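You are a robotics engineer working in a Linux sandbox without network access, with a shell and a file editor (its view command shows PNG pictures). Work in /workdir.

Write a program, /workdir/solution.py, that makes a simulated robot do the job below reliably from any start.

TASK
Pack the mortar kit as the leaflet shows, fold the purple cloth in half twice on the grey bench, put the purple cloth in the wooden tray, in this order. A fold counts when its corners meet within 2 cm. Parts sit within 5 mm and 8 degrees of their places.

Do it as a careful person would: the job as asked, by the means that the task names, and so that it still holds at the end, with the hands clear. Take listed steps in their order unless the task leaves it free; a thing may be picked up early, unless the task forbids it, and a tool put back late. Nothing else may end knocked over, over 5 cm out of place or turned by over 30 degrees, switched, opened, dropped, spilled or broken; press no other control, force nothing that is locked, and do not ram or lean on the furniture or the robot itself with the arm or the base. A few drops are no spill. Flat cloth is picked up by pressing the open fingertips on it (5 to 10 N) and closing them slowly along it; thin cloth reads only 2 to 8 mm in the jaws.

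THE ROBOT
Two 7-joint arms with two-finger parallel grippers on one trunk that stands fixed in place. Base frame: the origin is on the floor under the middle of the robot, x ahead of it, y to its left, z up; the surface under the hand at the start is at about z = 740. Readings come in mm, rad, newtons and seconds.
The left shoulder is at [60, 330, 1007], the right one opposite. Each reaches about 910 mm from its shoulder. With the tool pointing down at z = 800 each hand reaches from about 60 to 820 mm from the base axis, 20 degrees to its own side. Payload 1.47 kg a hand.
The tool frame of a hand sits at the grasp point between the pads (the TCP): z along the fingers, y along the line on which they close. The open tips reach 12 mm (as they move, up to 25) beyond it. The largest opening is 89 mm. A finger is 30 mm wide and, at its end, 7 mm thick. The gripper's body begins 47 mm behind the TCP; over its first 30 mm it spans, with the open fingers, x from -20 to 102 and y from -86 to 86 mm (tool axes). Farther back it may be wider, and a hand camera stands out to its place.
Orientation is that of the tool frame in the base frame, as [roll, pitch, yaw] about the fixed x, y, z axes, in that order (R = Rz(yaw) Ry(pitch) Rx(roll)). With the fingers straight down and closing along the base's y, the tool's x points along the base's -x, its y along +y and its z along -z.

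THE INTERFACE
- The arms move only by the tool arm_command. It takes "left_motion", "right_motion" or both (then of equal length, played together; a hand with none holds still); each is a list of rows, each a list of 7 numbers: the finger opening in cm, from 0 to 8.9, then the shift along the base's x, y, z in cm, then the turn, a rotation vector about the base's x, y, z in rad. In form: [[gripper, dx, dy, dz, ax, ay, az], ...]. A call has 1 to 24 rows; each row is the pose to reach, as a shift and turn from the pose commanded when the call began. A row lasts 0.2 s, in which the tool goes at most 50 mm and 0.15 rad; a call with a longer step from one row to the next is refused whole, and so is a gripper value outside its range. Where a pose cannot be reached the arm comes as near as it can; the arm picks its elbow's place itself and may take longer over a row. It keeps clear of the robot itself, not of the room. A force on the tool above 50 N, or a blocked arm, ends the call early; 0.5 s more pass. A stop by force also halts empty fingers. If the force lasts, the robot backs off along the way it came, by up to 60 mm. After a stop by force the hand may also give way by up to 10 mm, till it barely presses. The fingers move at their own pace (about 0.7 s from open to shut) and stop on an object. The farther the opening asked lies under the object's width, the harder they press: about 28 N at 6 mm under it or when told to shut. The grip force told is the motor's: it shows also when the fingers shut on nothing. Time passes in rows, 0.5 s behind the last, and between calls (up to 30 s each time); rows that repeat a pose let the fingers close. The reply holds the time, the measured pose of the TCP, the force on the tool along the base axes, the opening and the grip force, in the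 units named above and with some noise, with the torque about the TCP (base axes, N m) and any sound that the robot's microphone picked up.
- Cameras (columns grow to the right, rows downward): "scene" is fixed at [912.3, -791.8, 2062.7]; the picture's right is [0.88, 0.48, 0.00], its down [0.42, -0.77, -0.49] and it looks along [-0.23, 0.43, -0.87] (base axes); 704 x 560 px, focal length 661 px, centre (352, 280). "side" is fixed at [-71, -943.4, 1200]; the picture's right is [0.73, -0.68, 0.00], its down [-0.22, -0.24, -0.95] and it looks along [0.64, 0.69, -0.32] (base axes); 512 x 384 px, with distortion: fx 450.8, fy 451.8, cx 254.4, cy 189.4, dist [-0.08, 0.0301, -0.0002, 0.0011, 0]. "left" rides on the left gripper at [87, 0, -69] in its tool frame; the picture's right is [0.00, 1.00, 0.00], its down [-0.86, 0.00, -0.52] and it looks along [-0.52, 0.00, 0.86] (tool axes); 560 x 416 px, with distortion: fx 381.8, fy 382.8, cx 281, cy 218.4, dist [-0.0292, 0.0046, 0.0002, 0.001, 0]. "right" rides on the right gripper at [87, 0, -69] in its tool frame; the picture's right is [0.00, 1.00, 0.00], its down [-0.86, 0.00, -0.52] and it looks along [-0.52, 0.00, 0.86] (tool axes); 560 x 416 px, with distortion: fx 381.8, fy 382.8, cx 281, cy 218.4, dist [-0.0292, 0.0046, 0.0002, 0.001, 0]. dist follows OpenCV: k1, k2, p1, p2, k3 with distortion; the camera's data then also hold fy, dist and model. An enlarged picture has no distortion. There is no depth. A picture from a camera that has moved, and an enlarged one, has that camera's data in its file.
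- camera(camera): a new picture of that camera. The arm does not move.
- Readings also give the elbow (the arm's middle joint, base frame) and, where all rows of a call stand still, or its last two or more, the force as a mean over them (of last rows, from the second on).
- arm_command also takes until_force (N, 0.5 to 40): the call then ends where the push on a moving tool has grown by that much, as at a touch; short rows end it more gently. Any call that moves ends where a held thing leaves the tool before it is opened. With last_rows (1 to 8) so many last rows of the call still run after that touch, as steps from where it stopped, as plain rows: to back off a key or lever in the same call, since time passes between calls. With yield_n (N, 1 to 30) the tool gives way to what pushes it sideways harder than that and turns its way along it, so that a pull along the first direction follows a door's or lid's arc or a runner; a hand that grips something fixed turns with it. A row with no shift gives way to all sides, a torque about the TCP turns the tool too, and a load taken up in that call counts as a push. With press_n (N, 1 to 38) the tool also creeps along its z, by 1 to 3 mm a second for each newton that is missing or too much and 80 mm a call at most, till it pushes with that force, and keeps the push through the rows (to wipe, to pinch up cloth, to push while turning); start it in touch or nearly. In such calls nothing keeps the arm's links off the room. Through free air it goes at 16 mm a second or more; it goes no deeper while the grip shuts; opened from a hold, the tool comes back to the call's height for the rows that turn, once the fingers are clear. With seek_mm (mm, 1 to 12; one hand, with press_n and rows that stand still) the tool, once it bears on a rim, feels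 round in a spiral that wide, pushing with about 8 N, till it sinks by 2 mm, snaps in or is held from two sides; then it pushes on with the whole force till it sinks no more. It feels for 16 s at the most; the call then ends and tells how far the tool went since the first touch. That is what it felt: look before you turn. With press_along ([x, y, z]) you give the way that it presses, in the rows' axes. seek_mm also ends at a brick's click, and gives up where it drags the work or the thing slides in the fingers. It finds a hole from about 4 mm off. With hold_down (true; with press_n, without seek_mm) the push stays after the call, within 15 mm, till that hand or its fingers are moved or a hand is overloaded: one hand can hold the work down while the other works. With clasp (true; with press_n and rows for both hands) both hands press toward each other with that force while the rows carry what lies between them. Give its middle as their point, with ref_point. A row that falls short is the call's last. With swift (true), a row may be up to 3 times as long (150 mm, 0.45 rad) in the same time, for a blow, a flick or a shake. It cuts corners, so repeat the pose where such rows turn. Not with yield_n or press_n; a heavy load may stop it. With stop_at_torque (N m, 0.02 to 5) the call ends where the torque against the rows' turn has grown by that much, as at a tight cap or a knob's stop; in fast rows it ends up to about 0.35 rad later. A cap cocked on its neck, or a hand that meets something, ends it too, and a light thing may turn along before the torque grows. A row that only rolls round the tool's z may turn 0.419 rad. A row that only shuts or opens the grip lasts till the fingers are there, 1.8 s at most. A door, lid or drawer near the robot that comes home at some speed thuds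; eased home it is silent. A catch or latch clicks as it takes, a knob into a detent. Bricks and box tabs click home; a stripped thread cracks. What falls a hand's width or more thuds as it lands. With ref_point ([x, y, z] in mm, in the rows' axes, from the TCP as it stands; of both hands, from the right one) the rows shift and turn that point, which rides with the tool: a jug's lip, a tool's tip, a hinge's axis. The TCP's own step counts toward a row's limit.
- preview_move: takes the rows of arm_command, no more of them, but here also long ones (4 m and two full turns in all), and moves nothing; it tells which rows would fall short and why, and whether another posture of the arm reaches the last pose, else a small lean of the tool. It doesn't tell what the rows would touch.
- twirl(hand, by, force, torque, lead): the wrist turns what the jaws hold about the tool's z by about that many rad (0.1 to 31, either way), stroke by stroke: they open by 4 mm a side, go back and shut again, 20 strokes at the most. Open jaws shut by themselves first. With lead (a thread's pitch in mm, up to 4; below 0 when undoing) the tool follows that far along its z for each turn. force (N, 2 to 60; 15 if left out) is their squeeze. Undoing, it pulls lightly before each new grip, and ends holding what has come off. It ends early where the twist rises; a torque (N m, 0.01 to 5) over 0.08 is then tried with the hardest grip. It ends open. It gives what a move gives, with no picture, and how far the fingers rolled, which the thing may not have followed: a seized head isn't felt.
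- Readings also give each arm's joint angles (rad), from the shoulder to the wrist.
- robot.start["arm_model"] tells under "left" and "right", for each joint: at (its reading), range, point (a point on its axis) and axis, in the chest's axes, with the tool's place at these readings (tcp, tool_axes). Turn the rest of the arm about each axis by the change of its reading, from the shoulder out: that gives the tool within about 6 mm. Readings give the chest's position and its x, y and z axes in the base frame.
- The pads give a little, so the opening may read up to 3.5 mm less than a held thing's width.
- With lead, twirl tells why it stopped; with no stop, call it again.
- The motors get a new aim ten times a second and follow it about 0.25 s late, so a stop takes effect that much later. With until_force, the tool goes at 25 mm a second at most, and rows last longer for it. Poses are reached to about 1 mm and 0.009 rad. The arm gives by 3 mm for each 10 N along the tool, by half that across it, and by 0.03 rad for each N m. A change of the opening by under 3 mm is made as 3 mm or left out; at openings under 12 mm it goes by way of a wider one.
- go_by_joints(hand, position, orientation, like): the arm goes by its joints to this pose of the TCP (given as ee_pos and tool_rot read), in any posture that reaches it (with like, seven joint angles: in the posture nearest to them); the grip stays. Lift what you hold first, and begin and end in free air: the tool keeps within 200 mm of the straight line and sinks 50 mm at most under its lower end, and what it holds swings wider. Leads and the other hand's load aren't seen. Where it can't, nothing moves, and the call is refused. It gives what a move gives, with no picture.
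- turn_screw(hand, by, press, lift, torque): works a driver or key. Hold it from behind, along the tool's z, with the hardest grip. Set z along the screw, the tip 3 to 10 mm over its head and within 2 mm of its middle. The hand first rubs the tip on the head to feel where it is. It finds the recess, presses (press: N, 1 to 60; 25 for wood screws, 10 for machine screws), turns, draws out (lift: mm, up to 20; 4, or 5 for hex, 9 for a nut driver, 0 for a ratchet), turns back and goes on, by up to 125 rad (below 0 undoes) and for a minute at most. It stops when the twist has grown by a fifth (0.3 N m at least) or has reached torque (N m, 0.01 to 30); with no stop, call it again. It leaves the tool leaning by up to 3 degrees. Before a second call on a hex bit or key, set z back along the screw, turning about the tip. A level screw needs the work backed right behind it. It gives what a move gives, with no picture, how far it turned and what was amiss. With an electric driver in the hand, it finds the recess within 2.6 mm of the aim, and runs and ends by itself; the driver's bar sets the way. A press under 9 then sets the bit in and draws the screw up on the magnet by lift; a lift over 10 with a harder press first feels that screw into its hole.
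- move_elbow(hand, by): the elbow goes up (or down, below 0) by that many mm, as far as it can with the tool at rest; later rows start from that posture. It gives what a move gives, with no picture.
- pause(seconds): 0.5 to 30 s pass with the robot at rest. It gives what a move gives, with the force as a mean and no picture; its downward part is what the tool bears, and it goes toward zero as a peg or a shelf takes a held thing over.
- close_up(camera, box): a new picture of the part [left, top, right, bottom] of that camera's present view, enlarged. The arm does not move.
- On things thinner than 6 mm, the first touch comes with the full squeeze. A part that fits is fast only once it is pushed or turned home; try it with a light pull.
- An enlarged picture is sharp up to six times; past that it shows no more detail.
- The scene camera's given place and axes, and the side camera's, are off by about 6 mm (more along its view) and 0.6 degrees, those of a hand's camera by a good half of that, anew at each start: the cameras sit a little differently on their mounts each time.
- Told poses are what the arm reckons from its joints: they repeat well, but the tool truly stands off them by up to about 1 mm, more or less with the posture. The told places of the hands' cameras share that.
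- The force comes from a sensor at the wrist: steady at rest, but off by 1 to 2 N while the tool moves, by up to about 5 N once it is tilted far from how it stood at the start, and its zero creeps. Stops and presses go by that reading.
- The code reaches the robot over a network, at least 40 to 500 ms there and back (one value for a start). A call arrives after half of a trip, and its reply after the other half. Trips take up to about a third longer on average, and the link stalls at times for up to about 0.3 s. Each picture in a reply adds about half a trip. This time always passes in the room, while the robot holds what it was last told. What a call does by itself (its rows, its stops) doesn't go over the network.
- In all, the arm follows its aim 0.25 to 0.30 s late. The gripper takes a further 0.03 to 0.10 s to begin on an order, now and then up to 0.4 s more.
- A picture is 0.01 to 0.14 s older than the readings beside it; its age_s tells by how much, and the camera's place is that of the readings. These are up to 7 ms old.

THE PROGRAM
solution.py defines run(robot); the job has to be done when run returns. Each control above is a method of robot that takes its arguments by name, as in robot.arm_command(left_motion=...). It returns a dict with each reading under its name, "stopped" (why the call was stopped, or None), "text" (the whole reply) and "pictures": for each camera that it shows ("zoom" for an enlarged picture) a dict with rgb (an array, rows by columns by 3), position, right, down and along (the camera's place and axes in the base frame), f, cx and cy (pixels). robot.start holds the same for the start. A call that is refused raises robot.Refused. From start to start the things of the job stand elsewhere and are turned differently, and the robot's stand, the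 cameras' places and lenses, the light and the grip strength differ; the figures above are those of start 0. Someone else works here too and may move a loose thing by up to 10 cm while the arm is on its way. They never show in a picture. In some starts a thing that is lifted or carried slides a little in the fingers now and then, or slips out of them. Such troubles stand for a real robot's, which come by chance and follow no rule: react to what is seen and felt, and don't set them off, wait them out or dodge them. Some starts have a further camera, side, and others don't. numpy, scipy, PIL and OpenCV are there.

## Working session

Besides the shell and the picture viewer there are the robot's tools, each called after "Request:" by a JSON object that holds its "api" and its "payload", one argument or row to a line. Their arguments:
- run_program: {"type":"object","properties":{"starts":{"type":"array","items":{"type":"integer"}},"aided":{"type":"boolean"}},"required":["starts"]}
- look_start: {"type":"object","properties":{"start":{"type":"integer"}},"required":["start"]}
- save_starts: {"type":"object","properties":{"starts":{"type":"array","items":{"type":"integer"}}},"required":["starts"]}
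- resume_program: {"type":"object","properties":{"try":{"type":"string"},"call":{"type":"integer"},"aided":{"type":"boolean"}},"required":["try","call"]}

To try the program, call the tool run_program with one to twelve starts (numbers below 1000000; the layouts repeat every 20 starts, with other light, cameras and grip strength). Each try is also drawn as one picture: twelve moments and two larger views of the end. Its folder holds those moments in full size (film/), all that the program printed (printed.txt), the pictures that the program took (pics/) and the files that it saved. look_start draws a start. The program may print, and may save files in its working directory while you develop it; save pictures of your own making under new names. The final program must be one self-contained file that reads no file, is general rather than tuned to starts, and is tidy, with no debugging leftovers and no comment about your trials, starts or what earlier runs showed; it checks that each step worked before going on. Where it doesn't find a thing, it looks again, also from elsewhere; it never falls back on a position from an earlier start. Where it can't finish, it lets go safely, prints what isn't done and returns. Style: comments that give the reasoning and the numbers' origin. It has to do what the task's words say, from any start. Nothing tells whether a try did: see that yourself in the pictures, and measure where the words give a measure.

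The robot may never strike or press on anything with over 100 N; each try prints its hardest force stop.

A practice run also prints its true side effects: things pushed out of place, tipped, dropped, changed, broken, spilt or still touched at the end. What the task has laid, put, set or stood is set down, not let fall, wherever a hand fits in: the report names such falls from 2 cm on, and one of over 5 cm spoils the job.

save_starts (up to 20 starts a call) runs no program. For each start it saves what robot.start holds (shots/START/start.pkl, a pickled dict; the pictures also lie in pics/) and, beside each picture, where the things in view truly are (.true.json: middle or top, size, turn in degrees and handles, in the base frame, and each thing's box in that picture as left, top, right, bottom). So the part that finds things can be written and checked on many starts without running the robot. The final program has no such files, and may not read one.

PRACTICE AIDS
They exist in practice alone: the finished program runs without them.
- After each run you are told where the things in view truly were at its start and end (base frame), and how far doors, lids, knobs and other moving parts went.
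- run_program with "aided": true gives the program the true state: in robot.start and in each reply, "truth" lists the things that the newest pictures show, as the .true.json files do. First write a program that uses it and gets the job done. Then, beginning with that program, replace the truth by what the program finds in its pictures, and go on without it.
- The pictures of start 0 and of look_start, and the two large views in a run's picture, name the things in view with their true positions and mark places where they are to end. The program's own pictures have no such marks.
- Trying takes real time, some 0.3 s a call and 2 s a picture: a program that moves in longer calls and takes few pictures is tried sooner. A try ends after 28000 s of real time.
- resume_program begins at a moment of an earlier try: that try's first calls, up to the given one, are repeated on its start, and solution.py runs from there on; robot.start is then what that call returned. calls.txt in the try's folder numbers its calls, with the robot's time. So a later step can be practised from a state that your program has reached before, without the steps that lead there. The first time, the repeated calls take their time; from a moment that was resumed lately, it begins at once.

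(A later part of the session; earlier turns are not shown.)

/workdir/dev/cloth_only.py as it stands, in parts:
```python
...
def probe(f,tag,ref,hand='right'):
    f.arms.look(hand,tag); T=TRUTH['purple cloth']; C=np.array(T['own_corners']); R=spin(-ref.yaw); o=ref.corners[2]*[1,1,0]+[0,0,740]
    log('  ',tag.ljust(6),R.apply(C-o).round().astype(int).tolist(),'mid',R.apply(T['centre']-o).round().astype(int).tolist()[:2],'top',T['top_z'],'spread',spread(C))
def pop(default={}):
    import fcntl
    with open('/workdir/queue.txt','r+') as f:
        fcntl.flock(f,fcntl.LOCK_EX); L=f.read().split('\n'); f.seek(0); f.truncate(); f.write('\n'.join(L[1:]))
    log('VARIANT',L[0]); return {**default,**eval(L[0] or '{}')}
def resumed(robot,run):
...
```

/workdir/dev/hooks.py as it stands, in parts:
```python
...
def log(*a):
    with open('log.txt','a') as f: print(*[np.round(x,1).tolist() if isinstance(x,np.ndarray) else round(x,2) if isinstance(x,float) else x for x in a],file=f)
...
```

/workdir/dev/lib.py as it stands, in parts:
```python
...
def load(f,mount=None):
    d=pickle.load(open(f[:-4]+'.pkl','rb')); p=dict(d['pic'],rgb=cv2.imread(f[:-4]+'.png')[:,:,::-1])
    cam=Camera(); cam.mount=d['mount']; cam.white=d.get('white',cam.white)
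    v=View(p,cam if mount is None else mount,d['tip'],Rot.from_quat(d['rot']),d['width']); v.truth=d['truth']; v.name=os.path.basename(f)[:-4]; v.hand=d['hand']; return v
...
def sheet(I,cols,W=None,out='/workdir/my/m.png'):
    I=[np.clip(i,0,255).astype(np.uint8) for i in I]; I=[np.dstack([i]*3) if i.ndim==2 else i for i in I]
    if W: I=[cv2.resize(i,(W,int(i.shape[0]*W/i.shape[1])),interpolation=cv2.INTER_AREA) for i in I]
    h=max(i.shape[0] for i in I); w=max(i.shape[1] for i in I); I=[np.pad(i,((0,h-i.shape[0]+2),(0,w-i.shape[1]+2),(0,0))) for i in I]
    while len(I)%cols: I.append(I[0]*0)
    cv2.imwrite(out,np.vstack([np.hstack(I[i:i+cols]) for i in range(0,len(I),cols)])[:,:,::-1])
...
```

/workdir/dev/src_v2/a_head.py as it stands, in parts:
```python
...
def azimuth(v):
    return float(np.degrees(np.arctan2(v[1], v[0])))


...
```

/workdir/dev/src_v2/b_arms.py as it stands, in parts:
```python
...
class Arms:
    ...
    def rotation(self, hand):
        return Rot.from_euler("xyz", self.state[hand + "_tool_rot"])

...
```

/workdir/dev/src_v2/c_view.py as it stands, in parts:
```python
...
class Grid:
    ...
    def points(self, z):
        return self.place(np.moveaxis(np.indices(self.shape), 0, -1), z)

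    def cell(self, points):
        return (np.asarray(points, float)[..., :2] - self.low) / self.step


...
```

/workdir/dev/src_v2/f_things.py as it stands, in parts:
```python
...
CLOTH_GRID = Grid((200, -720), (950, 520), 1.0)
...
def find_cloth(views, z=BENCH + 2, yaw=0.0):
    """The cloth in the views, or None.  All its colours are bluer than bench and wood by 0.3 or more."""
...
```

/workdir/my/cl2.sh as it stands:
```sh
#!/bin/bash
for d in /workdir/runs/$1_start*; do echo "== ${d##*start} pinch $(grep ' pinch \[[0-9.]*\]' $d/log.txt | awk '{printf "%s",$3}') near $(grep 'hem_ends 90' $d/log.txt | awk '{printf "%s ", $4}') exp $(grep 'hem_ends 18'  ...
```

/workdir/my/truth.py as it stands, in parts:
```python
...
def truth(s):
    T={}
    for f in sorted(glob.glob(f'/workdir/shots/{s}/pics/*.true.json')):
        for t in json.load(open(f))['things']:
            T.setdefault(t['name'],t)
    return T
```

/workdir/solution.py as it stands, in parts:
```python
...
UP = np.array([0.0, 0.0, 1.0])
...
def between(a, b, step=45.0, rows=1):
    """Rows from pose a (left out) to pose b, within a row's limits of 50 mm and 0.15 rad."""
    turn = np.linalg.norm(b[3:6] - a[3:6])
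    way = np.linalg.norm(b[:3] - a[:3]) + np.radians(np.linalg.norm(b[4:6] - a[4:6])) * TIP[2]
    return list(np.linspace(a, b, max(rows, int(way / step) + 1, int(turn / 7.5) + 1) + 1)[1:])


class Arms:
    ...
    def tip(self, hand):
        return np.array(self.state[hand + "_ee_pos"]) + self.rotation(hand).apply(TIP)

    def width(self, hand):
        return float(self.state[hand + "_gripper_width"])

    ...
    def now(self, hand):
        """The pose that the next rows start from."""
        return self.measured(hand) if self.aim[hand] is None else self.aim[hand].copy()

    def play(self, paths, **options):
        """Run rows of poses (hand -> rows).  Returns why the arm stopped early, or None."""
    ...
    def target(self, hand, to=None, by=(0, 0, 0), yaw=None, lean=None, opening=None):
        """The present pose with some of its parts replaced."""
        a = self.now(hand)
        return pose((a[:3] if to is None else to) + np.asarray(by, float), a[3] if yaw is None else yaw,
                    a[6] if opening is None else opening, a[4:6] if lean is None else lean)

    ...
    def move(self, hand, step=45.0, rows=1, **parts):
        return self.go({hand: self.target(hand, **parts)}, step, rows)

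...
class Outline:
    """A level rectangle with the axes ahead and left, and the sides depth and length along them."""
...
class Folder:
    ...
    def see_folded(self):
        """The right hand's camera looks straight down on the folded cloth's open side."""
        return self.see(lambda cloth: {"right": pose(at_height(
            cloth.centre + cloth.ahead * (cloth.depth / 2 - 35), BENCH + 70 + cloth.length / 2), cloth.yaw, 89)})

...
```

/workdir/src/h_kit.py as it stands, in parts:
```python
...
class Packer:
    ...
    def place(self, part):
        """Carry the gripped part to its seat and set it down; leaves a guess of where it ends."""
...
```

Request:
{"api": "run_program", "payload": {
  "starts": [107,57,61,55,112,120,121,122],
  "aided": true
}}

```text
start 107: the program ran to its end; ended at 227 s after 121 calls; force stops 2, the hardest at 50 N; side effects: none; picture: runs/077_start107/film.png
truly, at the start (base frame, mm): brass mortar middle [309.0, 228.0, 762.0], turned 92.0 degrees; cup sieve middle [442.0, 260.0, 754.0], turned 84.0 degrees; knobbed cover middle [431.0, 102.0, 754.0], turned -87.0 degrees; brass pestle middle [436.0, 386.0, 751.0], turned 132.0 degrees; small brush middle [330.0, 129.0, 747.0], turned 37.0 degrees; powder scoop middle [330.0, -78.0, 748.0], turned 135.0 degrees; purple cloth middle [565.0, -119.0, 741.0], its own corners [[407.0, -295.0, 741.0], [689.0, -313.0, 741.0], [717.0, 50.0, 741.0], [434.0, 67.0, 741.0]], 100% lying open; grey bench top [620.0, -100.0, 740.0], turned -90.0 degrees; wipe tray top [501.0, -491.0, 745.0], turned -64.0 degrees; kit board middle [587.0, 228.0, 754.0], turned -90.0 degrees
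truly, at the end (base frame, mm): brass mortar middle [309.0, 228.0, 762.0], turned 92.0 degrees; cup sieve middle [442.0, 260.0, 754.0], turned 84.0 degrees; knobbed cover middle [583.0, 209.0, 781.0], turned -115.0 degrees; brass pestle middle [436.0, 386.0, 751.0], turned 132.0 degrees; small brush middle [487.0, 265.0, 760.0], turned -93.0 degrees; powder scoop middle [527.0, 207.0, 776.0], turned 90.0 degrees; purple cloth middle [498.0, -497.0, 750.0], its own corners [[513.0, -389.0, 757.0], [512.0, -389.0, 753.0], [512.0, -385.0, 748.0], [516.0, -393.0, 746.0]], 27% lying open; grey bench top [620.0, -100.0, 740.0], turned -90.0 degrees; wipe tray top [501.0, -491.0, 745.0], turned -64.0 degrees; wooden tray middle [501.0, -491.0, 755.0], turned -64.0 degrees; kit board middle [587.0, 228.0, 754.0], turned -90.0 degrees

start 57: the program crashed; ended at 274 s after 130 calls; force stops 0; side effects: none; picture: runs/077_start57/film.png
truly, at the start (base frame, mm): brass mortar middle [390.0, 412.0, 762.0], turned 37.0 degrees; cup sieve middle [493.0, 412.0, 754.0], turned 82.0 degrees; knobbed cover middle [485.0, 306.0, 754.0], turned 95.0 degrees; brass pestle middle [371.0, 556.0, 751.0], turned -144.0 degrees; small brush middle [385.0, 299.0, 747.0], turned -51.0 degrees; powder scoop middle [411.0, 108.0, 748.0], turned 49.0 degrees; purple cloth middle [636.0, 29.0, 741.0], its own corners [[483.0, -152.0, 741.0], [766.0, -161.0, 741.0], [783.0, 202.0, 741.0], [499.0, 210.0, 741.0]], 100% lying open; grey bench top [670.0, 50.0, 740.0], turned -90.0 degrees; wipe tray top [673.0, -351.0, 745.0], turned -74.0 degrees; kit board middle [637.0, 378.0, 754.0], turned -90.0 degrees; wooden tray middle [673.0, -351.0, 755.0], turned -74.0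 degrees
truly, at the end (base frame, mm): brass mortar middle [390.0, 412.0, 762.0], turned 37.0 degrees; cup sieve middle [493.0, 412.0, 754.0], turned 82.0 degrees; knobbed cover middle [635.0, 365.0, 781.0], turned 63.0 degrees; brass pestle middle [371.0, 556.0, 751.0], turned -144.0 degrees; small brush middle [436.0, 326.0, 760.0], turned -109.0 degrees; powder scoop middle [577.0, 359.0, 775.0], turned -91.0 degrees; purple cloth middle [677.0, -347.0, 750.0], its own corners [[707.0, -231.0, 765.0], [709.0, -230.0, 752.0], [743.0, -271.0, 746.0], [744.0, -288.0, 746.0]], 31% lying open; grey bench top [670.0, 50.0, 740.0], turned -90.0 degrees; wipe tray top [673.0, -351.0, 745.0], turned -74.0 degrees; wooden tray middle [673.0, -351.0, 755.0], turned -74.0 degrees; kit board middle [637.0, 378.0, 754.0], turned -90.0 degrees
Traceback (most recent call last):
  File "solution.py", line 1677, in run
    f=Folder(quick_start(robot)); f.first_fold(); f.second_fold(); f.transfer()
                                                                   ~~~~~~~~~~^^
  File "solution.py", line 1258, in transfer
    raise GiveUp("the cloth does not come to lie folded inside the tray")
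<run_path>.GiveUp: the cloth does not come to lie folded inside the tray

start 61: the program ran to its end; ended at 264 s after 130 calls; force stops 0; side effects: none; picture: runs/077_start61/film.png
truly, at the start (base frame, mm): brass mortar middle [526.0, 528.0, 762.0], turned -14.0 degrees; cup sieve middle [450.0, 276.0, 754.0], turned 8.0 degrees; knobbed cover middle [378.0, 105.0, 754.0], turned 73.0 degrees; brass pestle middle [371.0, 436.0, 751.0], turned -60.0 degrees; small brush middle [315.0, 214.0, 747.0], turned 116.0 degrees; powder scoop middle [346.0, -62.0, 748.0], turned -166.0 degrees; purple cloth middle [565.0, -69.0, 741.0], its own corners [[407.0, -245.0, 741.0], [689.0, -263.0, 741.0], [717.0, 100.0, 741.0], [434.0, 117.0, 741.0]], 100% lying open; grey bench top [620.0, -50.0, 740.0], turned -90.0 degrees; wipe tray top [612.0, -449.0, 745.0], turned -116.0 degrees; kit board middle [587.0, 278.0, 754.0], turned -90.0 degrees; wooden tray middle [612.0, -449.0, 755.0], turned -116.0 degrees
truly, at the end (base frame, mm): brass mortar middle [526.0, 528.0, 762.0], turned -14.0 degrees; cup sieve middle [450.0, 277.0, 754.0], turned 8.0 degrees; knobbed cover middle [584.0, 265.0, 781.0], turned 42.0 degrees; brass pestle middle [371.0, 436.0, 751.0], turned -60.0 degrees; small brush middle [471.0, 325.0, 763.0], turned 105.0 degrees; powder scoop middle [528.0, 258.0, 776.0], turned 90.0 degrees; purple cloth middle [613.0, -449.0, 750.0], its own corners [[712.0, -398.0, 755.0], [709.0, -397.0, 752.0], [711.0, -398.0, 748.0], [708.0, -405.0, 746.0]], 27% lying open; grey bench top [620.0, -50.0, 740.0], turned -90.0 degrees; wipe tray top [612.0, -449.0, 745.0], turned -116.0 degrees; wooden tray middle [612.0, -449.0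, 755.0], turned -116.0 degrees; kit board middle [587.0, 278.0, 754.0], turned -90.0 degrees

start 55: the program ran to its end; ended at 223 s after 121 calls; force stops 1, the hardest at 50 N; side effects: none; picture: runs/077_start55/film.png
truly, at the start (base frame, mm): brass mortar middle [337.0, 468.0, 762.0], turned -6.0 degrees; cup sieve middle [515.0, 455.0, 754.0], turned 116.0 degrees; knobbed cover middle [415.0, 151.0, 754.0], turned 178.0 degrees; brass pestle middle [416.0, 332.0, 751.0], turned 128.0 degrees; small brush middle [305.0, 149.0, 747.0], turned 94.0 degrees; powder scoop middle [379.0, 33.0, 748.0], turned 115.0 degrees; purple cloth middle [564.0, -79.0, 741.0], its own corners [[404.0, -253.0, 741.0], [685.0, -274.0, 741.0], [718.0, 88.0, 741.0], [435.0, 108.0, 741.0]], 100% lying open; grey bench top [620.0, -50.0, 740.0], turned -90.0 degrees; wipe tray top [545.0, -453.0, 745.0], turned -119.0 degrees; kit board middle [587.0, 278.0, 754.0], turned -90.0 degrees; wooden tray middle [545.0, -453.0, 755.0], turned -119.0 degrees
truly, at the end (base frame, mm): brass mortar middle [337.0, 468.0, 762.0], turned -6.0 degrees; cup sieve middle [515.0, 455.0, 754.0], turned 116.0 degrees; knobbed cover middle [590.0, 259.0, 782.0], turned 148.0 degrees; brass pestle middle [416.0, 332.0, 751.0], turned 128.0 degrees; small brush middle [475.0, 292.0, 747.0], turned 89.0 degrees; powder scoop middle [527.0, 259.0, 776.0], turned 90.0 degrees; purple cloth middle [540.0, -450.0, 750.0], its own corners [[641.0, -409.0, 756.0], [638.0, -402.0, 752.0], [639.0, -401.0, 748.0], [636.0, -406.0, 746.0]], 27% lying open; grey bench top [620.0, -50.0, 740.0], turned -90.0 degrees; wipe tray top [545.0, -453.0, 745.0], turned -119.0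 degrees; wooden tray middle [545.0, -453.0, 755.0], turned -119.0 degrees; kit board middle [587.0, 278.0, 754.0], turned -90.0 degrees

start 112: the program crashed; ended at 289 s after 139 calls; force stops 0; side effects: none; picture: runs/077_start112/film.png
truly, at the start (base frame, mm): brass mortar middle [585.0, 513.0, 762.0], turned 56.0 degrees; cup sieve middle [554.0, 341.0, 754.0], turned 91.0 degrees; knobbed cover middle [540.0, 223.0, 754.0], turned 62.0 degrees; brass pestle middle [431.0, 375.0, 751.0], turned -65.0 degrees; small brush middle [423.0, 216.0, 747.0], turned 9.0 degrees; powder scoop middle [458.0, 86.0, 748.0], turned -91.0 degrees; purple cloth middle [676.0, -19.0, 741.0], its own corners [[524.0, -201.0, 741.0], [807.0, -208.0, 741.0], [822.0, 155.0, 741.0], [539.0, 162.0, 741.0]], 100% lying open; grey bench top [720.0, 0.0, 740.0], turned -90.0 degrees; wipe tray top [681.0, -400.0, 745.0], turned -93.0 degrees; kit board middle [687.0, 328.0, 754.0], turned -90.0 degrees
truly, at the end (base frame, mm): brass mortar middle [585.0, 513.0, 762.0], turned 56.0 degrees; cup sieve middle [554.0, 341.0, 754.0], turned 91.0 degrees; knobbed cover middle [681.0, 313.0, 781.0], turned 34.0 degrees; brass pestle middle [431.0, 375.0, 751.0], turned -65.0 degrees; small brush middle [496.0, 293.0, 747.0], turned -92.0 degrees; powder scoop middle [483.0, 5.0, 748.0], turned -79.0 degrees; purple cloth middle [526.0, 46.0, 749.0], its own corners [[594.0, 127.0, 752.0], [595.0, 125.0, 745.0], [602.0, 126.0, 743.0], [600.0, 121.0, 741.0]], 27% lying open; grey bench top [720.0, 0.0, 740.0], turned -90.0 degrees; wipe tray top [681.0, -400.0, 745.0], turned -93.0 degrees; kit board middle [687.0, 328.0, 754.0], turned -90.0 degrees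; wooden tray middle [681.0, -400.0, 755.0], turned -93.0 degrees
Traceback (most recent call last):
  File "solution.py", line 1677, in run
    f=Folder(quick_start(robot)); f.first_fold(); f.second_fold(); f.transfer()
                                                                   ~~~~~~~~~~^^
  File "solution.py", line 1258, in transfer
    raise GiveUp("the cloth does not come to lie folded inside the tray")
<run_path>.GiveUp: the cloth does not come to lie folded inside the tray

start 120: the program ran to its end; ended at 269 s after 121 calls; force stops 0; side effects: none; picture: runs/077_start120/film.png
truly, at the start (base frame, mm): brass mortar middle [434.0, 241.0, 762.0], turned 142.0 degrees; cup sieve middle [331.0, 285.0, 754.0], turned 136.0 degrees; knobbed cover middle [491.0, 108.0, 754.0], turned -13.0 degrees; brass pestle middle [478.0, 424.0, 751.0], turned -36.0 degrees; small brush middle [374.0, 84.0, 747.0], turned -93.0 degrees; powder scoop middle [374.0, -205.0, 748.0], turned -124.0 degrees; purple cloth middle [616.0, -169.0, 741.0], its own corners [[457.0, -345.0, 741.0], [739.0, -363.0, 741.0], [767.0, 0.0, 741.0], [484.0, 17.0, 741.0]], 100% lying open; grey bench top [670.0, -150.0, 740.0], turned -90.0 degrees; wipe tray top [593.0, -495.0, 745.0], turned -97.0 degrees; kit board middle [637.0, 178.0, 754.0], turned -90.0 degrees
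truly, at the end (base frame, mm): brass mortar middle [434.0, 241.0, 762.0], turned 142.0 degrees; cup sieve middle [331.0, 285.0, 754.0], turned 136.0 degrees; knobbed cover middle [632.0, 163.0, 781.0], turned -44.0 degrees; brass pestle middle [478.0, 424.0, 751.0], turned -36.0 degrees; small brush middle [479.0, 275.0, 747.0], turned -93.0 degrees; powder scoop middle [578.0, 158.0, 776.0], turned 90.0 degrees; purple cloth middle [583.0, -499.0, 751.0], its own corners [[653.0, -413.0, 758.0], [652.0, -415.0, 750.0], [654.0, -415.0, 748.0], [654.0, -424.0, 746.0]], 27% lying open; grey bench top [670.0, -150.0, 740.0], turned -90.0 degrees; wipe tray top [593.0, -495.0, 745.0], turned -97.0 degrees; wooden tray middle [593.0, -495.0, 755.0], turned -97.0 degrees

start 121: the program ran to its end; ended at 225 s after 121 calls; force stops 0; side effects: none; picture: runs/077_start121/film.png
truly, at the start (base frame, mm): brass mortar middle [526.0, 527.0, 762.0], turned -14.0 degrees; cup sieve middle [450.0, 276.0, 754.0], turned 8.0 degrees; knobbed cover middle [378.0, 105.0, 754.0], turned 73.0 degrees; brass pestle middle [371.0, 435.0, 751.0], turned -60.0 degrees; small brush middle [315.0, 214.0, 747.0], turned 116.0 degrees; powder scoop middle [346.0, -63.0, 748.0], turned -166.0 degrees; purple cloth middle [565.0, -69.0, 741.0], its own corners [[406.0, -246.0, 741.0], [689.0, -263.0, 741.0], [717.0, 99.0, 741.0], [434.0, 117.0, 741.0]], 100% lying open; grey bench top [620.0, -50.0, 740.0], turned -90.0 degrees; wipe tray top [612.0, -450.0, 745.0], turned -116.0 degrees; kit board middle [587.0, 278.0, 754.0], turned -90.0 degrees; kit leaflet middle [843.0, 308.0, 873.0], turned -93.0 degrees
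truly, at the end (base frame, mm): brass mortar middle [526.0, 527.0, 762.0], turned -14.0 degrees; cup sieve middle [450.0, 276.0, 754.0], turned 8.0 degrees; knobbed cover middle [584.0, 266.0, 781.0], turned 42.0 degrees; brass pestle middle [371.0, 435.0, 751.0], turned -60.0 degrees; small brush middle [315.0, 216.0, 747.0], turned 117.0 degrees; powder scoop middle [527.0, 258.0, 776.0], turned 90.0 degrees; purple cloth middle [615.0, -449.0, 750.0], its own corners [[715.0, -403.0, 756.0], [712.0, -401.0, 752.0], [715.0, -402.0, 748.0], [711.0, -406.0, 746.0]], 27% lying open; grey bench top [620.0, -50.0, 740.0], turned -90.0 degrees; wipe tray top [612.0, -450.0, 745.0], turned -116.0 degrees; wooden tray middle [612.0, -450.0, 755.0], turned -116.0 degrees; kit board middle [587.0, 277.0, 754.0], turned -90.0 degrees

start 122: the program ran to its end; ended at 245 s after 121 calls; force stops 0; side effects: none; picture: runs/077_start122/film.png
truly, at the start (base frame, mm): brass mortar middle [296.0, 172.0, 762.0], turned 19.0 degrees; cup sieve middle [429.0, 230.0, 754.0], turned 85.0 degrees; knobbed cover middle [347.0, -221.0, 754.0], turned 115.0 degrees; brass pestle middle [515.0, 376.0, 751.0], turned -141.0 degrees; small brush middle [414.0, 101.0, 747.0], turned 119.0 degrees; powder scoop middle [347.0, -5.0, 748.0], turned -15.0 degrees; purple cloth middle [588.0, -151.0, 741.0], its own corners [[432.0, -329.0, 741.0], [714.0, -343.0, 741.0], [738.0, 19.0, 741.0], [455.0, 33.0, 741.0]], 100% lying open; grey bench top [620.0, -150.0, 740.0], turned -90.0 degrees; wipe tray top [535.0, -525.0, 745.0], turned -110.0 degrees; kit board middle [587.0, 178.0, 754.0], turned -90.0 degrees
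truly, at the end (base frame, mm): brass mortar middle [296.0, 172.0, 762.0], turned 19.0 degrees; cup sieve middle [428.0, 230.0, 754.0], turned 85.0 degrees; knobbed cover middle [582.0, 164.0, 781.0], turned 83.0 degrees; brass pestle middle [515.0, 376.0, 751.0], turned -141.0 degrees; small brush middle [473.0, 261.0, 747.0], turned 91.0 degrees; powder scoop middle [527.0, 157.0, 776.0], turned -90.0 degrees; purple cloth middle [537.0, -524.0, 750.0], its own corners [[631.0, -468.0, 756.0], [630.0, -467.0, 752.0], [633.0, -467.0, 748.0], [629.0, -473.0, 746.0]], 27% lying open; grey bench top [620.0, -150.0, 740.0], turned -90.0 degrees; wipe tray top [535.0, -525.0, 745.0], turned -110.0 degrees; wooden tray middle [535.0, -525.0, 755.0], turned -110.0 degrees; kit board middle [587.0, 178.0, 754.0], turned -90.0 degrees
```

```bash
cd /workdir; my/cl2.sh 077
```

```text
== 107 pinch [7.7] near 9.5  exp -0.5 -0.5 6.0 6.0  nip 9.9  tray 0.63 0.51 
   S14 [[-3 8 11] [2 6 4] [3 5 2]]   S12 [[-1 5 11] [-2 5 7] [0 9 2]]
== 112 pinch [7.6] near 16.0 16.0 9.5  exp 2.0 -0.5 -0.5  nip  tray 0.64 0.64 0.64 0.63 0.64 
   S13 [[-7 2 10] [-5 3 5] [2 5 2]]   S14 [[-7 5 11] [-6 3 4] [1 5 2]]
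== 120 pinch [7.1] near 9.0  exp 0.0 0.0 -0.5 -0.5  nip 4.1  tray 0.62 0.5 
   S15 [[-1 9 12] [1 6 3] [4 5 2]]   S16 [[-2 11 12] [-3 9 4] [-1 9 2]]
== 121 pinch [8.1] near 8.5  exp -0.5 -0.5 2.0 2.0  nip 11.1  tray 0.63 0.51 
   S15 [[-2 10 11] [-1 7 4] [3 4 2]]   S11 [[2 5 10] [-1 5 6] [2 5 2]]
== 122 pinch [7.6] near 10.5  exp 1.0 1.0 3.5 3.5  nip 10.4  tray 0.64 0.54 
   S13 [[0 9 10] [1 10 6] [3 5 2]]   S11 [[0 5 10] [-1 6 6] [1 7 2]]
== 55 pinch [7.2] near 8.5  exp -1.5 -1.5 5.0 5.0  nip 10.9  tray 0.61 0.51 
   S12 [[-1 5 11] [1 4 3] [3 5 2]]
== 57 pinch [7.0] near 12.5 12.5 -1.0  exp 0.0 -1.0 -1.0  nip 3.5  tray 0.54 0.42 
   S13 [[-1 6 12] [-1 7 5] [3 6 2]]   S60 [[-26 54 6] [-23 50 0] [3 6 2]]   S71 [[-19 65 19] [-17 66 6] [4 17 0]]
== 61 pinch [6.5] near 13.0 13.0 9.0  exp 0.5 -0.5 -0.5 1.5 1.5  nip 11.3  tray 0.6 0.51 
   S11 [[-1 5 10] [0 6 6] [3 5 2]]   S16 [[-3 12 10] [0 6 3] [3 5 2]]   S12 [[0 8 9] [-3 8 6] [0 8 2]]
```

```bash
cd /workdir && for s in 57 112; do sed -n '/pinch \[[0-9.]*\]/,$p' runs/077_start$s/log.txt | cut -c1-170 | head -24; done; python3 - <<'E'
exec(open('/workdir/dev/lib.py').read())
I=[]
for r in (57,112):
    fs=sorted(glob.glob(f'/workdir/runs/077_start{r}/v*.png')); k=[i for i,f in enumerate(fs) if 'even_up' in f]
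    I+=[fs[k[0]],fs[k[1]],[f for f in fs[k[1]:] if 'genexpr' in f][0],fs[-1]]
sheet([cv2.imread(f)[:,:,::-1] for f in I],4,W=400)
E
```

```text
157 pinch [7.0]
188 see seen [510.0, 47.2] yaw -2.25 size 147 179 sq 0.93 SPREAD 13 [[-1, 6, 12], [-1, 7, 5], [3, 6, 2]] err [1.8, -1.7] nose -180.14
   hem_ends 18 exposure 0.0
   hem_ends 90 exposure 12.5
   hem_ends 90 exposure 12.5
   touch [493.8, 111.8, 743.7] True
208 see seen [491.8, 80.0] yaw 4.82 size 147 185 sq 0.85 SPREAD 60 [[-26, 54, 6], [-23, 50, 0], [3, 6, 2]] err [-16.3, 27.0] nose -169.14
   hem_ends 18 exposure -1.0
   hem_ends 90 exposure -1.0
   hem_ends 18 exposure -1.0
210 even_up True
215 find tray err [-2.4, -0.2, 0.0] -0.14 z 740.0 tilt 0 score 0.54
220 see seen [491.0, 80.5] yaw 4.69 size 147 184 sq 0.85 SPREAD 60 [[-26, 54, 6], [-23, 50, 0], [3, 6, 2]] err [-16.4, 26.9] nose -168.56
   has_moved False 7.0
   touch [498.7, 62.9, 743.9] True
   touch [505.1, -20.8, 755.4] True
SLOW 236 12.3 8 {'right': [-0.09, 0.62, 0.5, 2.08, 1.18, 0.65, -0.81]} [[-0.1, 0.63, 0.5, 2.08, 1.19, 0.64, -0.83]]
255 nip 3.5 [-0.1, 0.6, 0.5, 2.1, 1.2, 0.6, -0.8]
271 find tray err [4.1, 1.4, 0.0] 0.1 z 740.0 tilt 0 score 0.42
274 see seen [664.0, -340.8] yaw 16.43 size 139 194 sq 0.83 SPREAD 71 [[-19, 65, 19], [-17, 66, 6], [4, 17, 0]] err [-15.5, 34.8] nose -166.86
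160 pinch [7.6]
194 see seen [519.2, 40.5] yaw -7.4 size 152 183 sq 0.92 SPREAD 13 [[-7, 2, 10], [-5, 3, 5], [2, 5, 2]] err [5.2, 0.7] nose -184.59
   hem_ends 18 exposure 2.0
   hem_ends 90 exposure 16.0
   hem_ends 90 exposure 16.0
   touch [508.5, 105.5, 744.4] True
211 see seen [518.0, 45.0] yaw -9.73 size 152 178 sq 0.91 SPREAD 14 [[-7, 5, 11], [-6, 3, 4], [1, 5, 2]] err [4.3, -0.0] nose -182.71
   hem_ends 18 exposure -0.5
   hem_ends 90 exposure 9.5
   hem_ends 18 exposure -0.5
214 even_up True
218 find tray err [4.8, -0.9, 0.0] -0.12 z 740.0 tilt 0 score 0.64
222 see seen [517.5, 44.8] yaw -10.02 size 152 178 sq 0.91 SPREAD 14 [[-7, 5, 11], [-6, 3, 4], [1, 5, 2]] err [4.3, 0.0] nose -183.37
   has_moved True 12.04
228 let_go
232 find tray err [4.1, -1.0, 0.0] -0.09 z 740.0 tilt 0 score 0.64
236 see seen [518.2, 45.0] yaw -9.83 size 151 179 sq 0.91 SPREAD 14 [[-7, 5, 11], [-6, 3, 4], [1, 5, 2]] err [4.3, -0.0] nose -182.84
   has_moved True 12.0
242 let_go
245 find tray err [4.5, -0.9, 0.0] -0.15 z 740.0 tilt 0 score 0.64
250 see seen [518.2, 45.2] yaw -9.86 size 151 178 sq 0.91 SPREAD 14 [[-7, 5, 11], [-6, 3, 4], [1, 5, 2]] err [4.3, -0.0] nose -182.88
   has_moved True 11.66
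258 let_go
261 find tray err [4.2, -1.3, 0.0] -0.09 z 740.0 tilt 0 score 0.63
```

View /workdir/my/m.png

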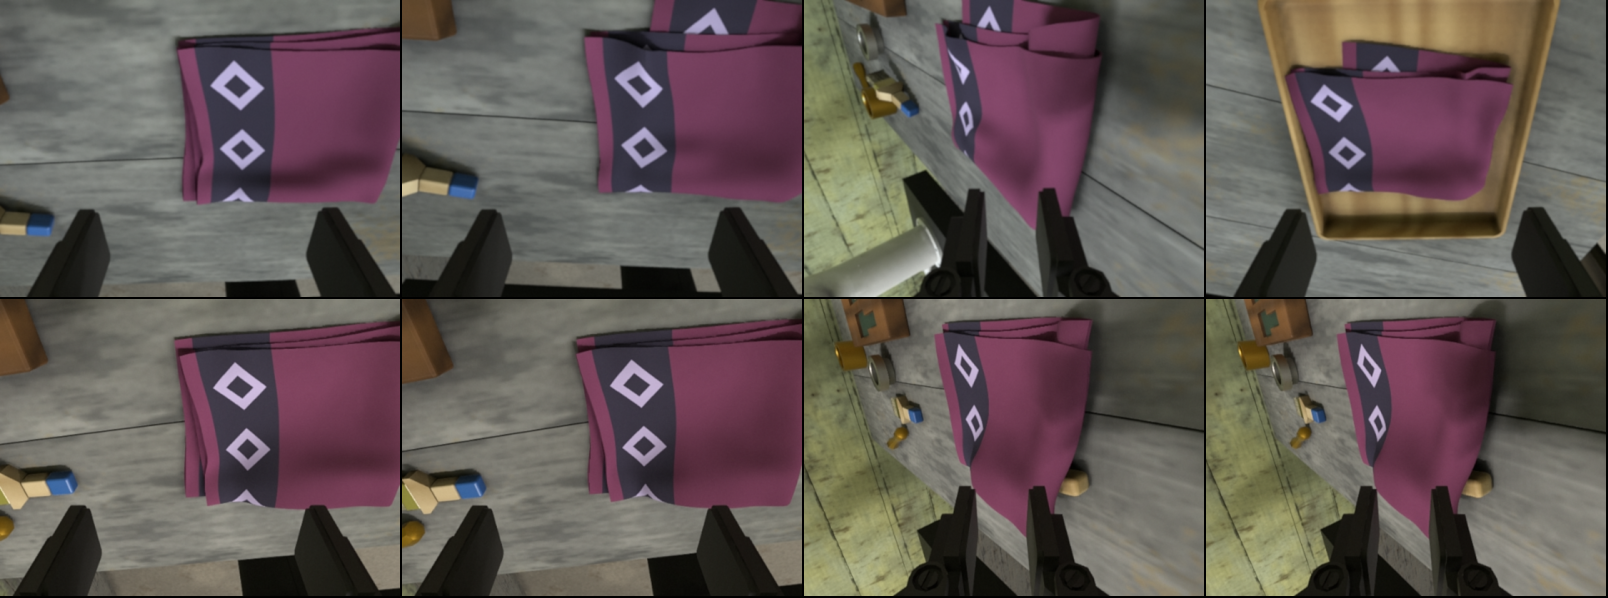

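```bash
cd /workdir; awk '$2>186 && $2<210' runs/077_start57/calls.txt | tr '\n' ';'; python3 - <<'E'
exec(open('/workdir/dev/lib.py').read())
from multiprocessing import Pool
def one(d):
    fs=sorted(glob.glob(d+'/v*.png')); k=[i for i,f in enumerate(fs) if 'turn_over' in f]
    out=[]
    for f in [f for f in fs[max(k)+1:] if f.endswith('_see.png')]:
        v=load(f); T=v.truth.get('purple cloth')
        if not T: continue
        z=747 if T['centre'][1]<-300 else 742
        p=find_cloth([v],z,azimuth(v.rotation.apply([1,0,0])))
        if not p or not p.whole: continue
        C=np.array(T['own_corners']); S=round(max(np.linalg.norm(a-b) for a in C for b in C))
        cells=tuple(np.round(CLOTH_GRID.cell(p.points)).astype(int).T); mask=np.zeros(CLOTH_GRID.shape,bool); mask[cells]=True
        q=CLOTH_GRID.place(np.argwhere(ndimage.distance_transform_edt(mask&~p.ground)>5),z)
        hull=cv2.convexHull(p.points[:,:2].astype(np.float32))
        out.append((S,round(p.depth),round(p.length),round(p.square,2),round(np.ptp(p.points@p.ahead)),round(np.ptp(p.points@p.left)),round(len(p.points)/(282*362/4),2),round(cv2.contourArea(hull)/(282*362/4),2),round(np.ptp(q@p.left)),d[5:]))
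    return out
ds=sum([sorted(glob.glob(f'runs/{r}_start*')) for r in ('046','047','065','066','073','075','076','077')],[])
with Pool(4) as P: R=sum(P.map(one,ds),[])
G=np.array([r[:-1] for r in R if r[0]<=21]); print(len(G)); print('S depth length sq extD extL area hull band'); print(G.min(0)); print(np.percentile(G,[5,50,95],axis=0)); print(G.max(0))
for r in sorted(set(R)):
    if r[0]>19: print(r)
E
```

```text
90 186.1 s arm_command;91 188.2 s arm_command;92 188.4 s camera;93 190.9 s arm_command;94 191.1 s camera;95 192.9 s arm_command;96 197.5 s arm_command;97 200.0 s arm_command;98 201.8 s arm_command;99 203.9 s arm_command;100 206.1 s arm_command;101 206.3 s camera;102 207.7 s arm_command;103 207.9 s camera;153
S depth length sq extD extL area hull band
[  9.   140.   174.     0.89 151.   184.     1.03   1.07  50.  ]
[[ 11.   142.   176.     0.91 153.   186.     1.04   1.08  52.  ]
 [ 14.   146.   180.     0.93 158.   189.     1.07   1.11  56.  ]
 [ 18.   151.   183.     0.95 160.4  192.4    1.1    1.14  59.4 ]]
[ 20.   152.   186.     0.96 171.   194.     1.15   1.18  71.  ]
(20, 141, 185, np.float64(0.91), 153, 192, 1.09, 1.12, 50, '076_start112')
(20, 142, 186, np.float64(0.92), 153, 193, 1.09, 1.12, 71, '076_start57')
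(23, 143, 184, np.float64(0.93), 152, 191, 1.07, 1.11, 50, '046_start61')
(23, 144, 181, np.float64(0.95), 151, 191, 1.05, 1.08, 54, '073_start107')
(28, 157, 172, np.float64(0.9), 172, 190, 1.1, 1.18, 54, '066_start107')
(31, 143, 188, np.float64(0.92), 154, 195, 1.1, 1.14, 72, '047_start61')
(34, 147, 181, np.float64(0.89), 174, 194, 1.11, 1.18, 64, '066_start107')
(60, 147, 184, np.float64(0.85), 181, 198, 1.19, 1.25, 91, '077_start57')
(60, 147, 185, np.float64(0.85), 181, 199, 1.2, 1.25, 92, '077_start57')
(60, 148, 180, np.float64(0.84), 181, 196, 1.19, 1.24, 91, '077_start57')
(71, 139, 194, np.float64(0.83), 178, 210, 1.2, 1.27, 101, '077_start57')
(168, 143, 180, np.float64(0.91), 156, 197, 1.07, 1.11, 90, '065_start107')
(170, 138, 177, np.float64(0.9), 151, 193, 1.03, 1.07, 82, '065_start107')
(170, 140, 176, np.float64(0.91), 149, 193, 1.04, 1.06, 84, '065_start107')
```

```bash
cd /workdir && cat > dev/h8.py <<'E'
def run(robot):
    V=pop(dict(rel=0))
    f=resumed(robot,'077_start57'); arms=f.arms; hand='right'; arms.opening[hand]=28
    packet=Outline(np.array([510,47.2,742]),-2.25,147,179); packet.corners=np.array([[0,0,0]]*2+[[587,134,742]]); opening,stroke=28,14
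    start, end = arms.now(hand), arms.target(hand, by=packet.left * stroke / 2, opening=opening - stroke)
    arms.play({hand: [start] * 3 + between(start, end, rows=4) + [end] * 2}, press_n=3.0)
    log('w',arms.width(hand),arms.state['right_grasp_force'],arms.tip(hand)); probe(f,'drawn',packet)
    if V['rel']: arms.move(hand,by=UP*V['rel']+packet.left*5,opening=24,rows=3); probe(f,'opened',packet)
    arms.move(hand, by=UP * 40, step=10.0); log('w',arms.width(hand),arms.state['right_grasp_force']); probe(f,'lifted',packet)
    f.scene.cloth=packet; f.see_folded()
E
cat src/*.py dev/hooks.py dev/chooks.py dev/cloth_only.py dev/h8.py > solution.py
cat > queue.txt <<'E'
dict(rel=0)
dict(rel=4)
E
```

```text
(no output)
```

Request:
{"api": "resume_program", "payload": {
  "try": "077_start57",
  "call": 96,
  "aided": true
}}

```text
start 57: the program ran to its end; ended at 207 s after 7 calls; force stops 0; side effects: none; picture: runs/078_start57/film.png
truly, at the start (base frame, mm): brass mortar middle [390.0, 412.0, 762.0], turned 37.0 degrees; cup sieve middle [493.0, 412.0, 754.0], turned 82.0 degrees; knobbed cover middle [485.0, 306.0, 754.0], turned 95.0 degrees; brass pestle middle [371.0, 556.0, 751.0], turned -144.0 degrees; small brush middle [385.0, 299.0, 747.0], turned -51.0 degrees; powder scoop middle [411.0, 108.0, 748.0], turned 49.0 degrees; purple cloth middle [636.0, 29.0, 741.0], its own corners [[483.0, -152.0, 741.0], [766.0, -161.0, 741.0], [783.0, 202.0, 741.0], [499.0, 210.0, 741.0]], 100% lying open; grey bench top [670.0, 50.0, 740.0], turned -90.0 degrees; wipe tray top [673.0, -351.0, 745.0], turned -74.0 degrees; kit board middle [637.0, 378.0, 754.0], turned -90.0 degrees; wooden tray middle [673.0, -351.0, 755.0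], turned -74.0 degrees
truly, at the end (base frame, mm): brass mortar middle [390.0, 412.0, 762.0], turned 37.0 degrees; cup sieve middle [493.0, 412.0, 754.0], turned 82.0 degrees; knobbed cover middle [635.0, 365.0, 781.0], turned 63.0 degrees; brass pestle middle [371.0, 556.0, 751.0], turned -144.0 degrees; small brush middle [436.0, 326.0, 760.0], turned -109.0 degrees; powder scoop middle [577.0, 359.0, 775.0], turned -91.0 degrees; purple cloth middle [511.0, 56.0, 747.0], its own corners [[556.0, 159.0, 747.0], [585.0, 137.0, 744.0], [586.0, 136.0, 743.0], [583.0, 130.0, 741.0]], 26% lying open; grey bench top [670.0, 50.0, 740.0], turned -90.0 degrees; wipe tray top [673.0, -351.0, 745.0], turned -74.0 degrees; kit board middle [637.0, 378.0, 754.0], turned -90.0 degrees; kit leaflet middle [900.0, 275.0, 873.0], turned -92.0 degrees
```

Request:
{"api": "resume_program", "payload": {
  "try": "077_start57",
  "call": 96,
  "aided": true
}}

```text
start 57: the program ran to its end; ended at 208 s after 9 calls; force stops 0; side effects: none; picture: runs/079_start57/film.png
truly, at the start (base frame, mm): brass mortar middle [390.0, 412.0, 762.0], turned 37.0 degrees; cup sieve middle [493.0, 412.0, 754.0], turned 82.0 degrees; knobbed cover middle [485.0, 306.0, 754.0], turned 95.0 degrees; brass pestle middle [371.0, 556.0, 751.0], turned -144.0 degrees; small brush middle [385.0, 299.0, 747.0], turned -51.0 degrees; powder scoop middle [411.0, 108.0, 748.0], turned 49.0 degrees; purple cloth middle [636.0, 29.0, 741.0], its own corners [[483.0, -152.0, 741.0], [766.0, -161.0, 741.0], [783.0, 202.0, 741.0], [499.0, 210.0, 741.0]], 100% lying open; grey bench top [670.0, 50.0, 740.0], turned -90.0 degrees; wipe tray top [673.0, -351.0, 745.0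], turned -74.0 degrees; kit board middle [637.0, 378.0, 754.0], turned -90.0 degrees; wooden tray middle [673.0, -351.0, 755.0], turned -74.0 degrees
truly, at the end (base frame, mm): brass mortar middle [390.0, 412.0, 762.0], turned 37.0 degrees; cup sieve middle [493.0, 412.0, 754.0], turned 82.0 degrees; knobbed cover middle [635.0, 365.0, 781.0], turned 63.0 degrees; brass pestle middle [371.0, 556.0, 751.0], turned -144.0 degrees; small brush middle [436.0, 326.0, 760.0], turned -109.0 degrees; powder scoop middle [577.0, 359.0, 775.0], turned -91.0 degrees; purple cloth middle [514.0, 53.0, 745.0], its own corners [[582.0, 143.0, 752.0], [583.0, 138.0, 744.0], [586.0, 136.0, 743.0], [583.0, 130.0, 741.0]], 26% lying open; grey bench top [670.0, 50.0, 740.0], turned -90.0 degrees; wipe tray top [673.0, -351.0, 745.0], turned -74.0 degrees; kit board middle [637.0, 378.0, 754.0], turned -90.0 degrees; kit leaflet middle [900.0, 275.0, 873.0], turned -92.0 degrees
```

```bash
cd /workdir; for r in 078 079; do cut -c1-170 runs/${r}_start57/log.txt; done; python3 - <<'E'
exec(open('/workdir/dev/lib.py').read())
sheet([cv2.imread(f)[:,:,::-1] for f in sorted(glob.glob('/workdir/runs/07[89]_start57/v*.png')) if 'see' not in f],3,W=400)
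E
```

```text
VARIANT dict(rel=0)
w 13.7 0.1 [494.7, 119.1, 744.0]
   drawn  [[-5, 9, 16], [-4, 4, 4], [-1, 2, 3], [-4, -4, 1]] mid [-70, -83] top 768.0 spread 20
w 13.7 0.1
   lifted [[-12, 13, 23], [-4, 4, 5], [-1, 2, 3], [-4, -4, 1]] mid [-71, -82] top 793.0 spread 29
206 see seen [504.0, 57.2] yaw -2.35 size 156 171 sq 0.9 SPREAD 40 [[-28, 28, 6], [2, 7, 3], [3, 6, 2]] err [7.7, -5.2] nose -175.99
VARIANT dict(rel=4)
w 13.7 0.1 [494.7, 119.1, 744.0]
   drawn  [[-5, 9, 16], [-4, 4, 4], [-1, 2, 3], [-4, -4, 1]] mid [-70, -83] top 768.0 spread 20
   opened [[-5, 9, 12], [-4, 4, 4], [-1, 2, 3], [-4, -4, 1]] mid [-70, -84] top 767.0 spread 17
w 24.2 0.0
   lifted [[-5, 9, 12], [-4, 4, 4], [-1, 2, 3], [-4, -4, 1]] mid [-70, -84] top 767.0 spread 17
208 see seen [507.0, 56.0] yaw -3.86 size 144 178 sq 0.92 SPREAD 17 [[-2, 13, 11], [-1, 8, 3], [3, 6, 2]] err [-4.0, 7.0] nose -179.76
```

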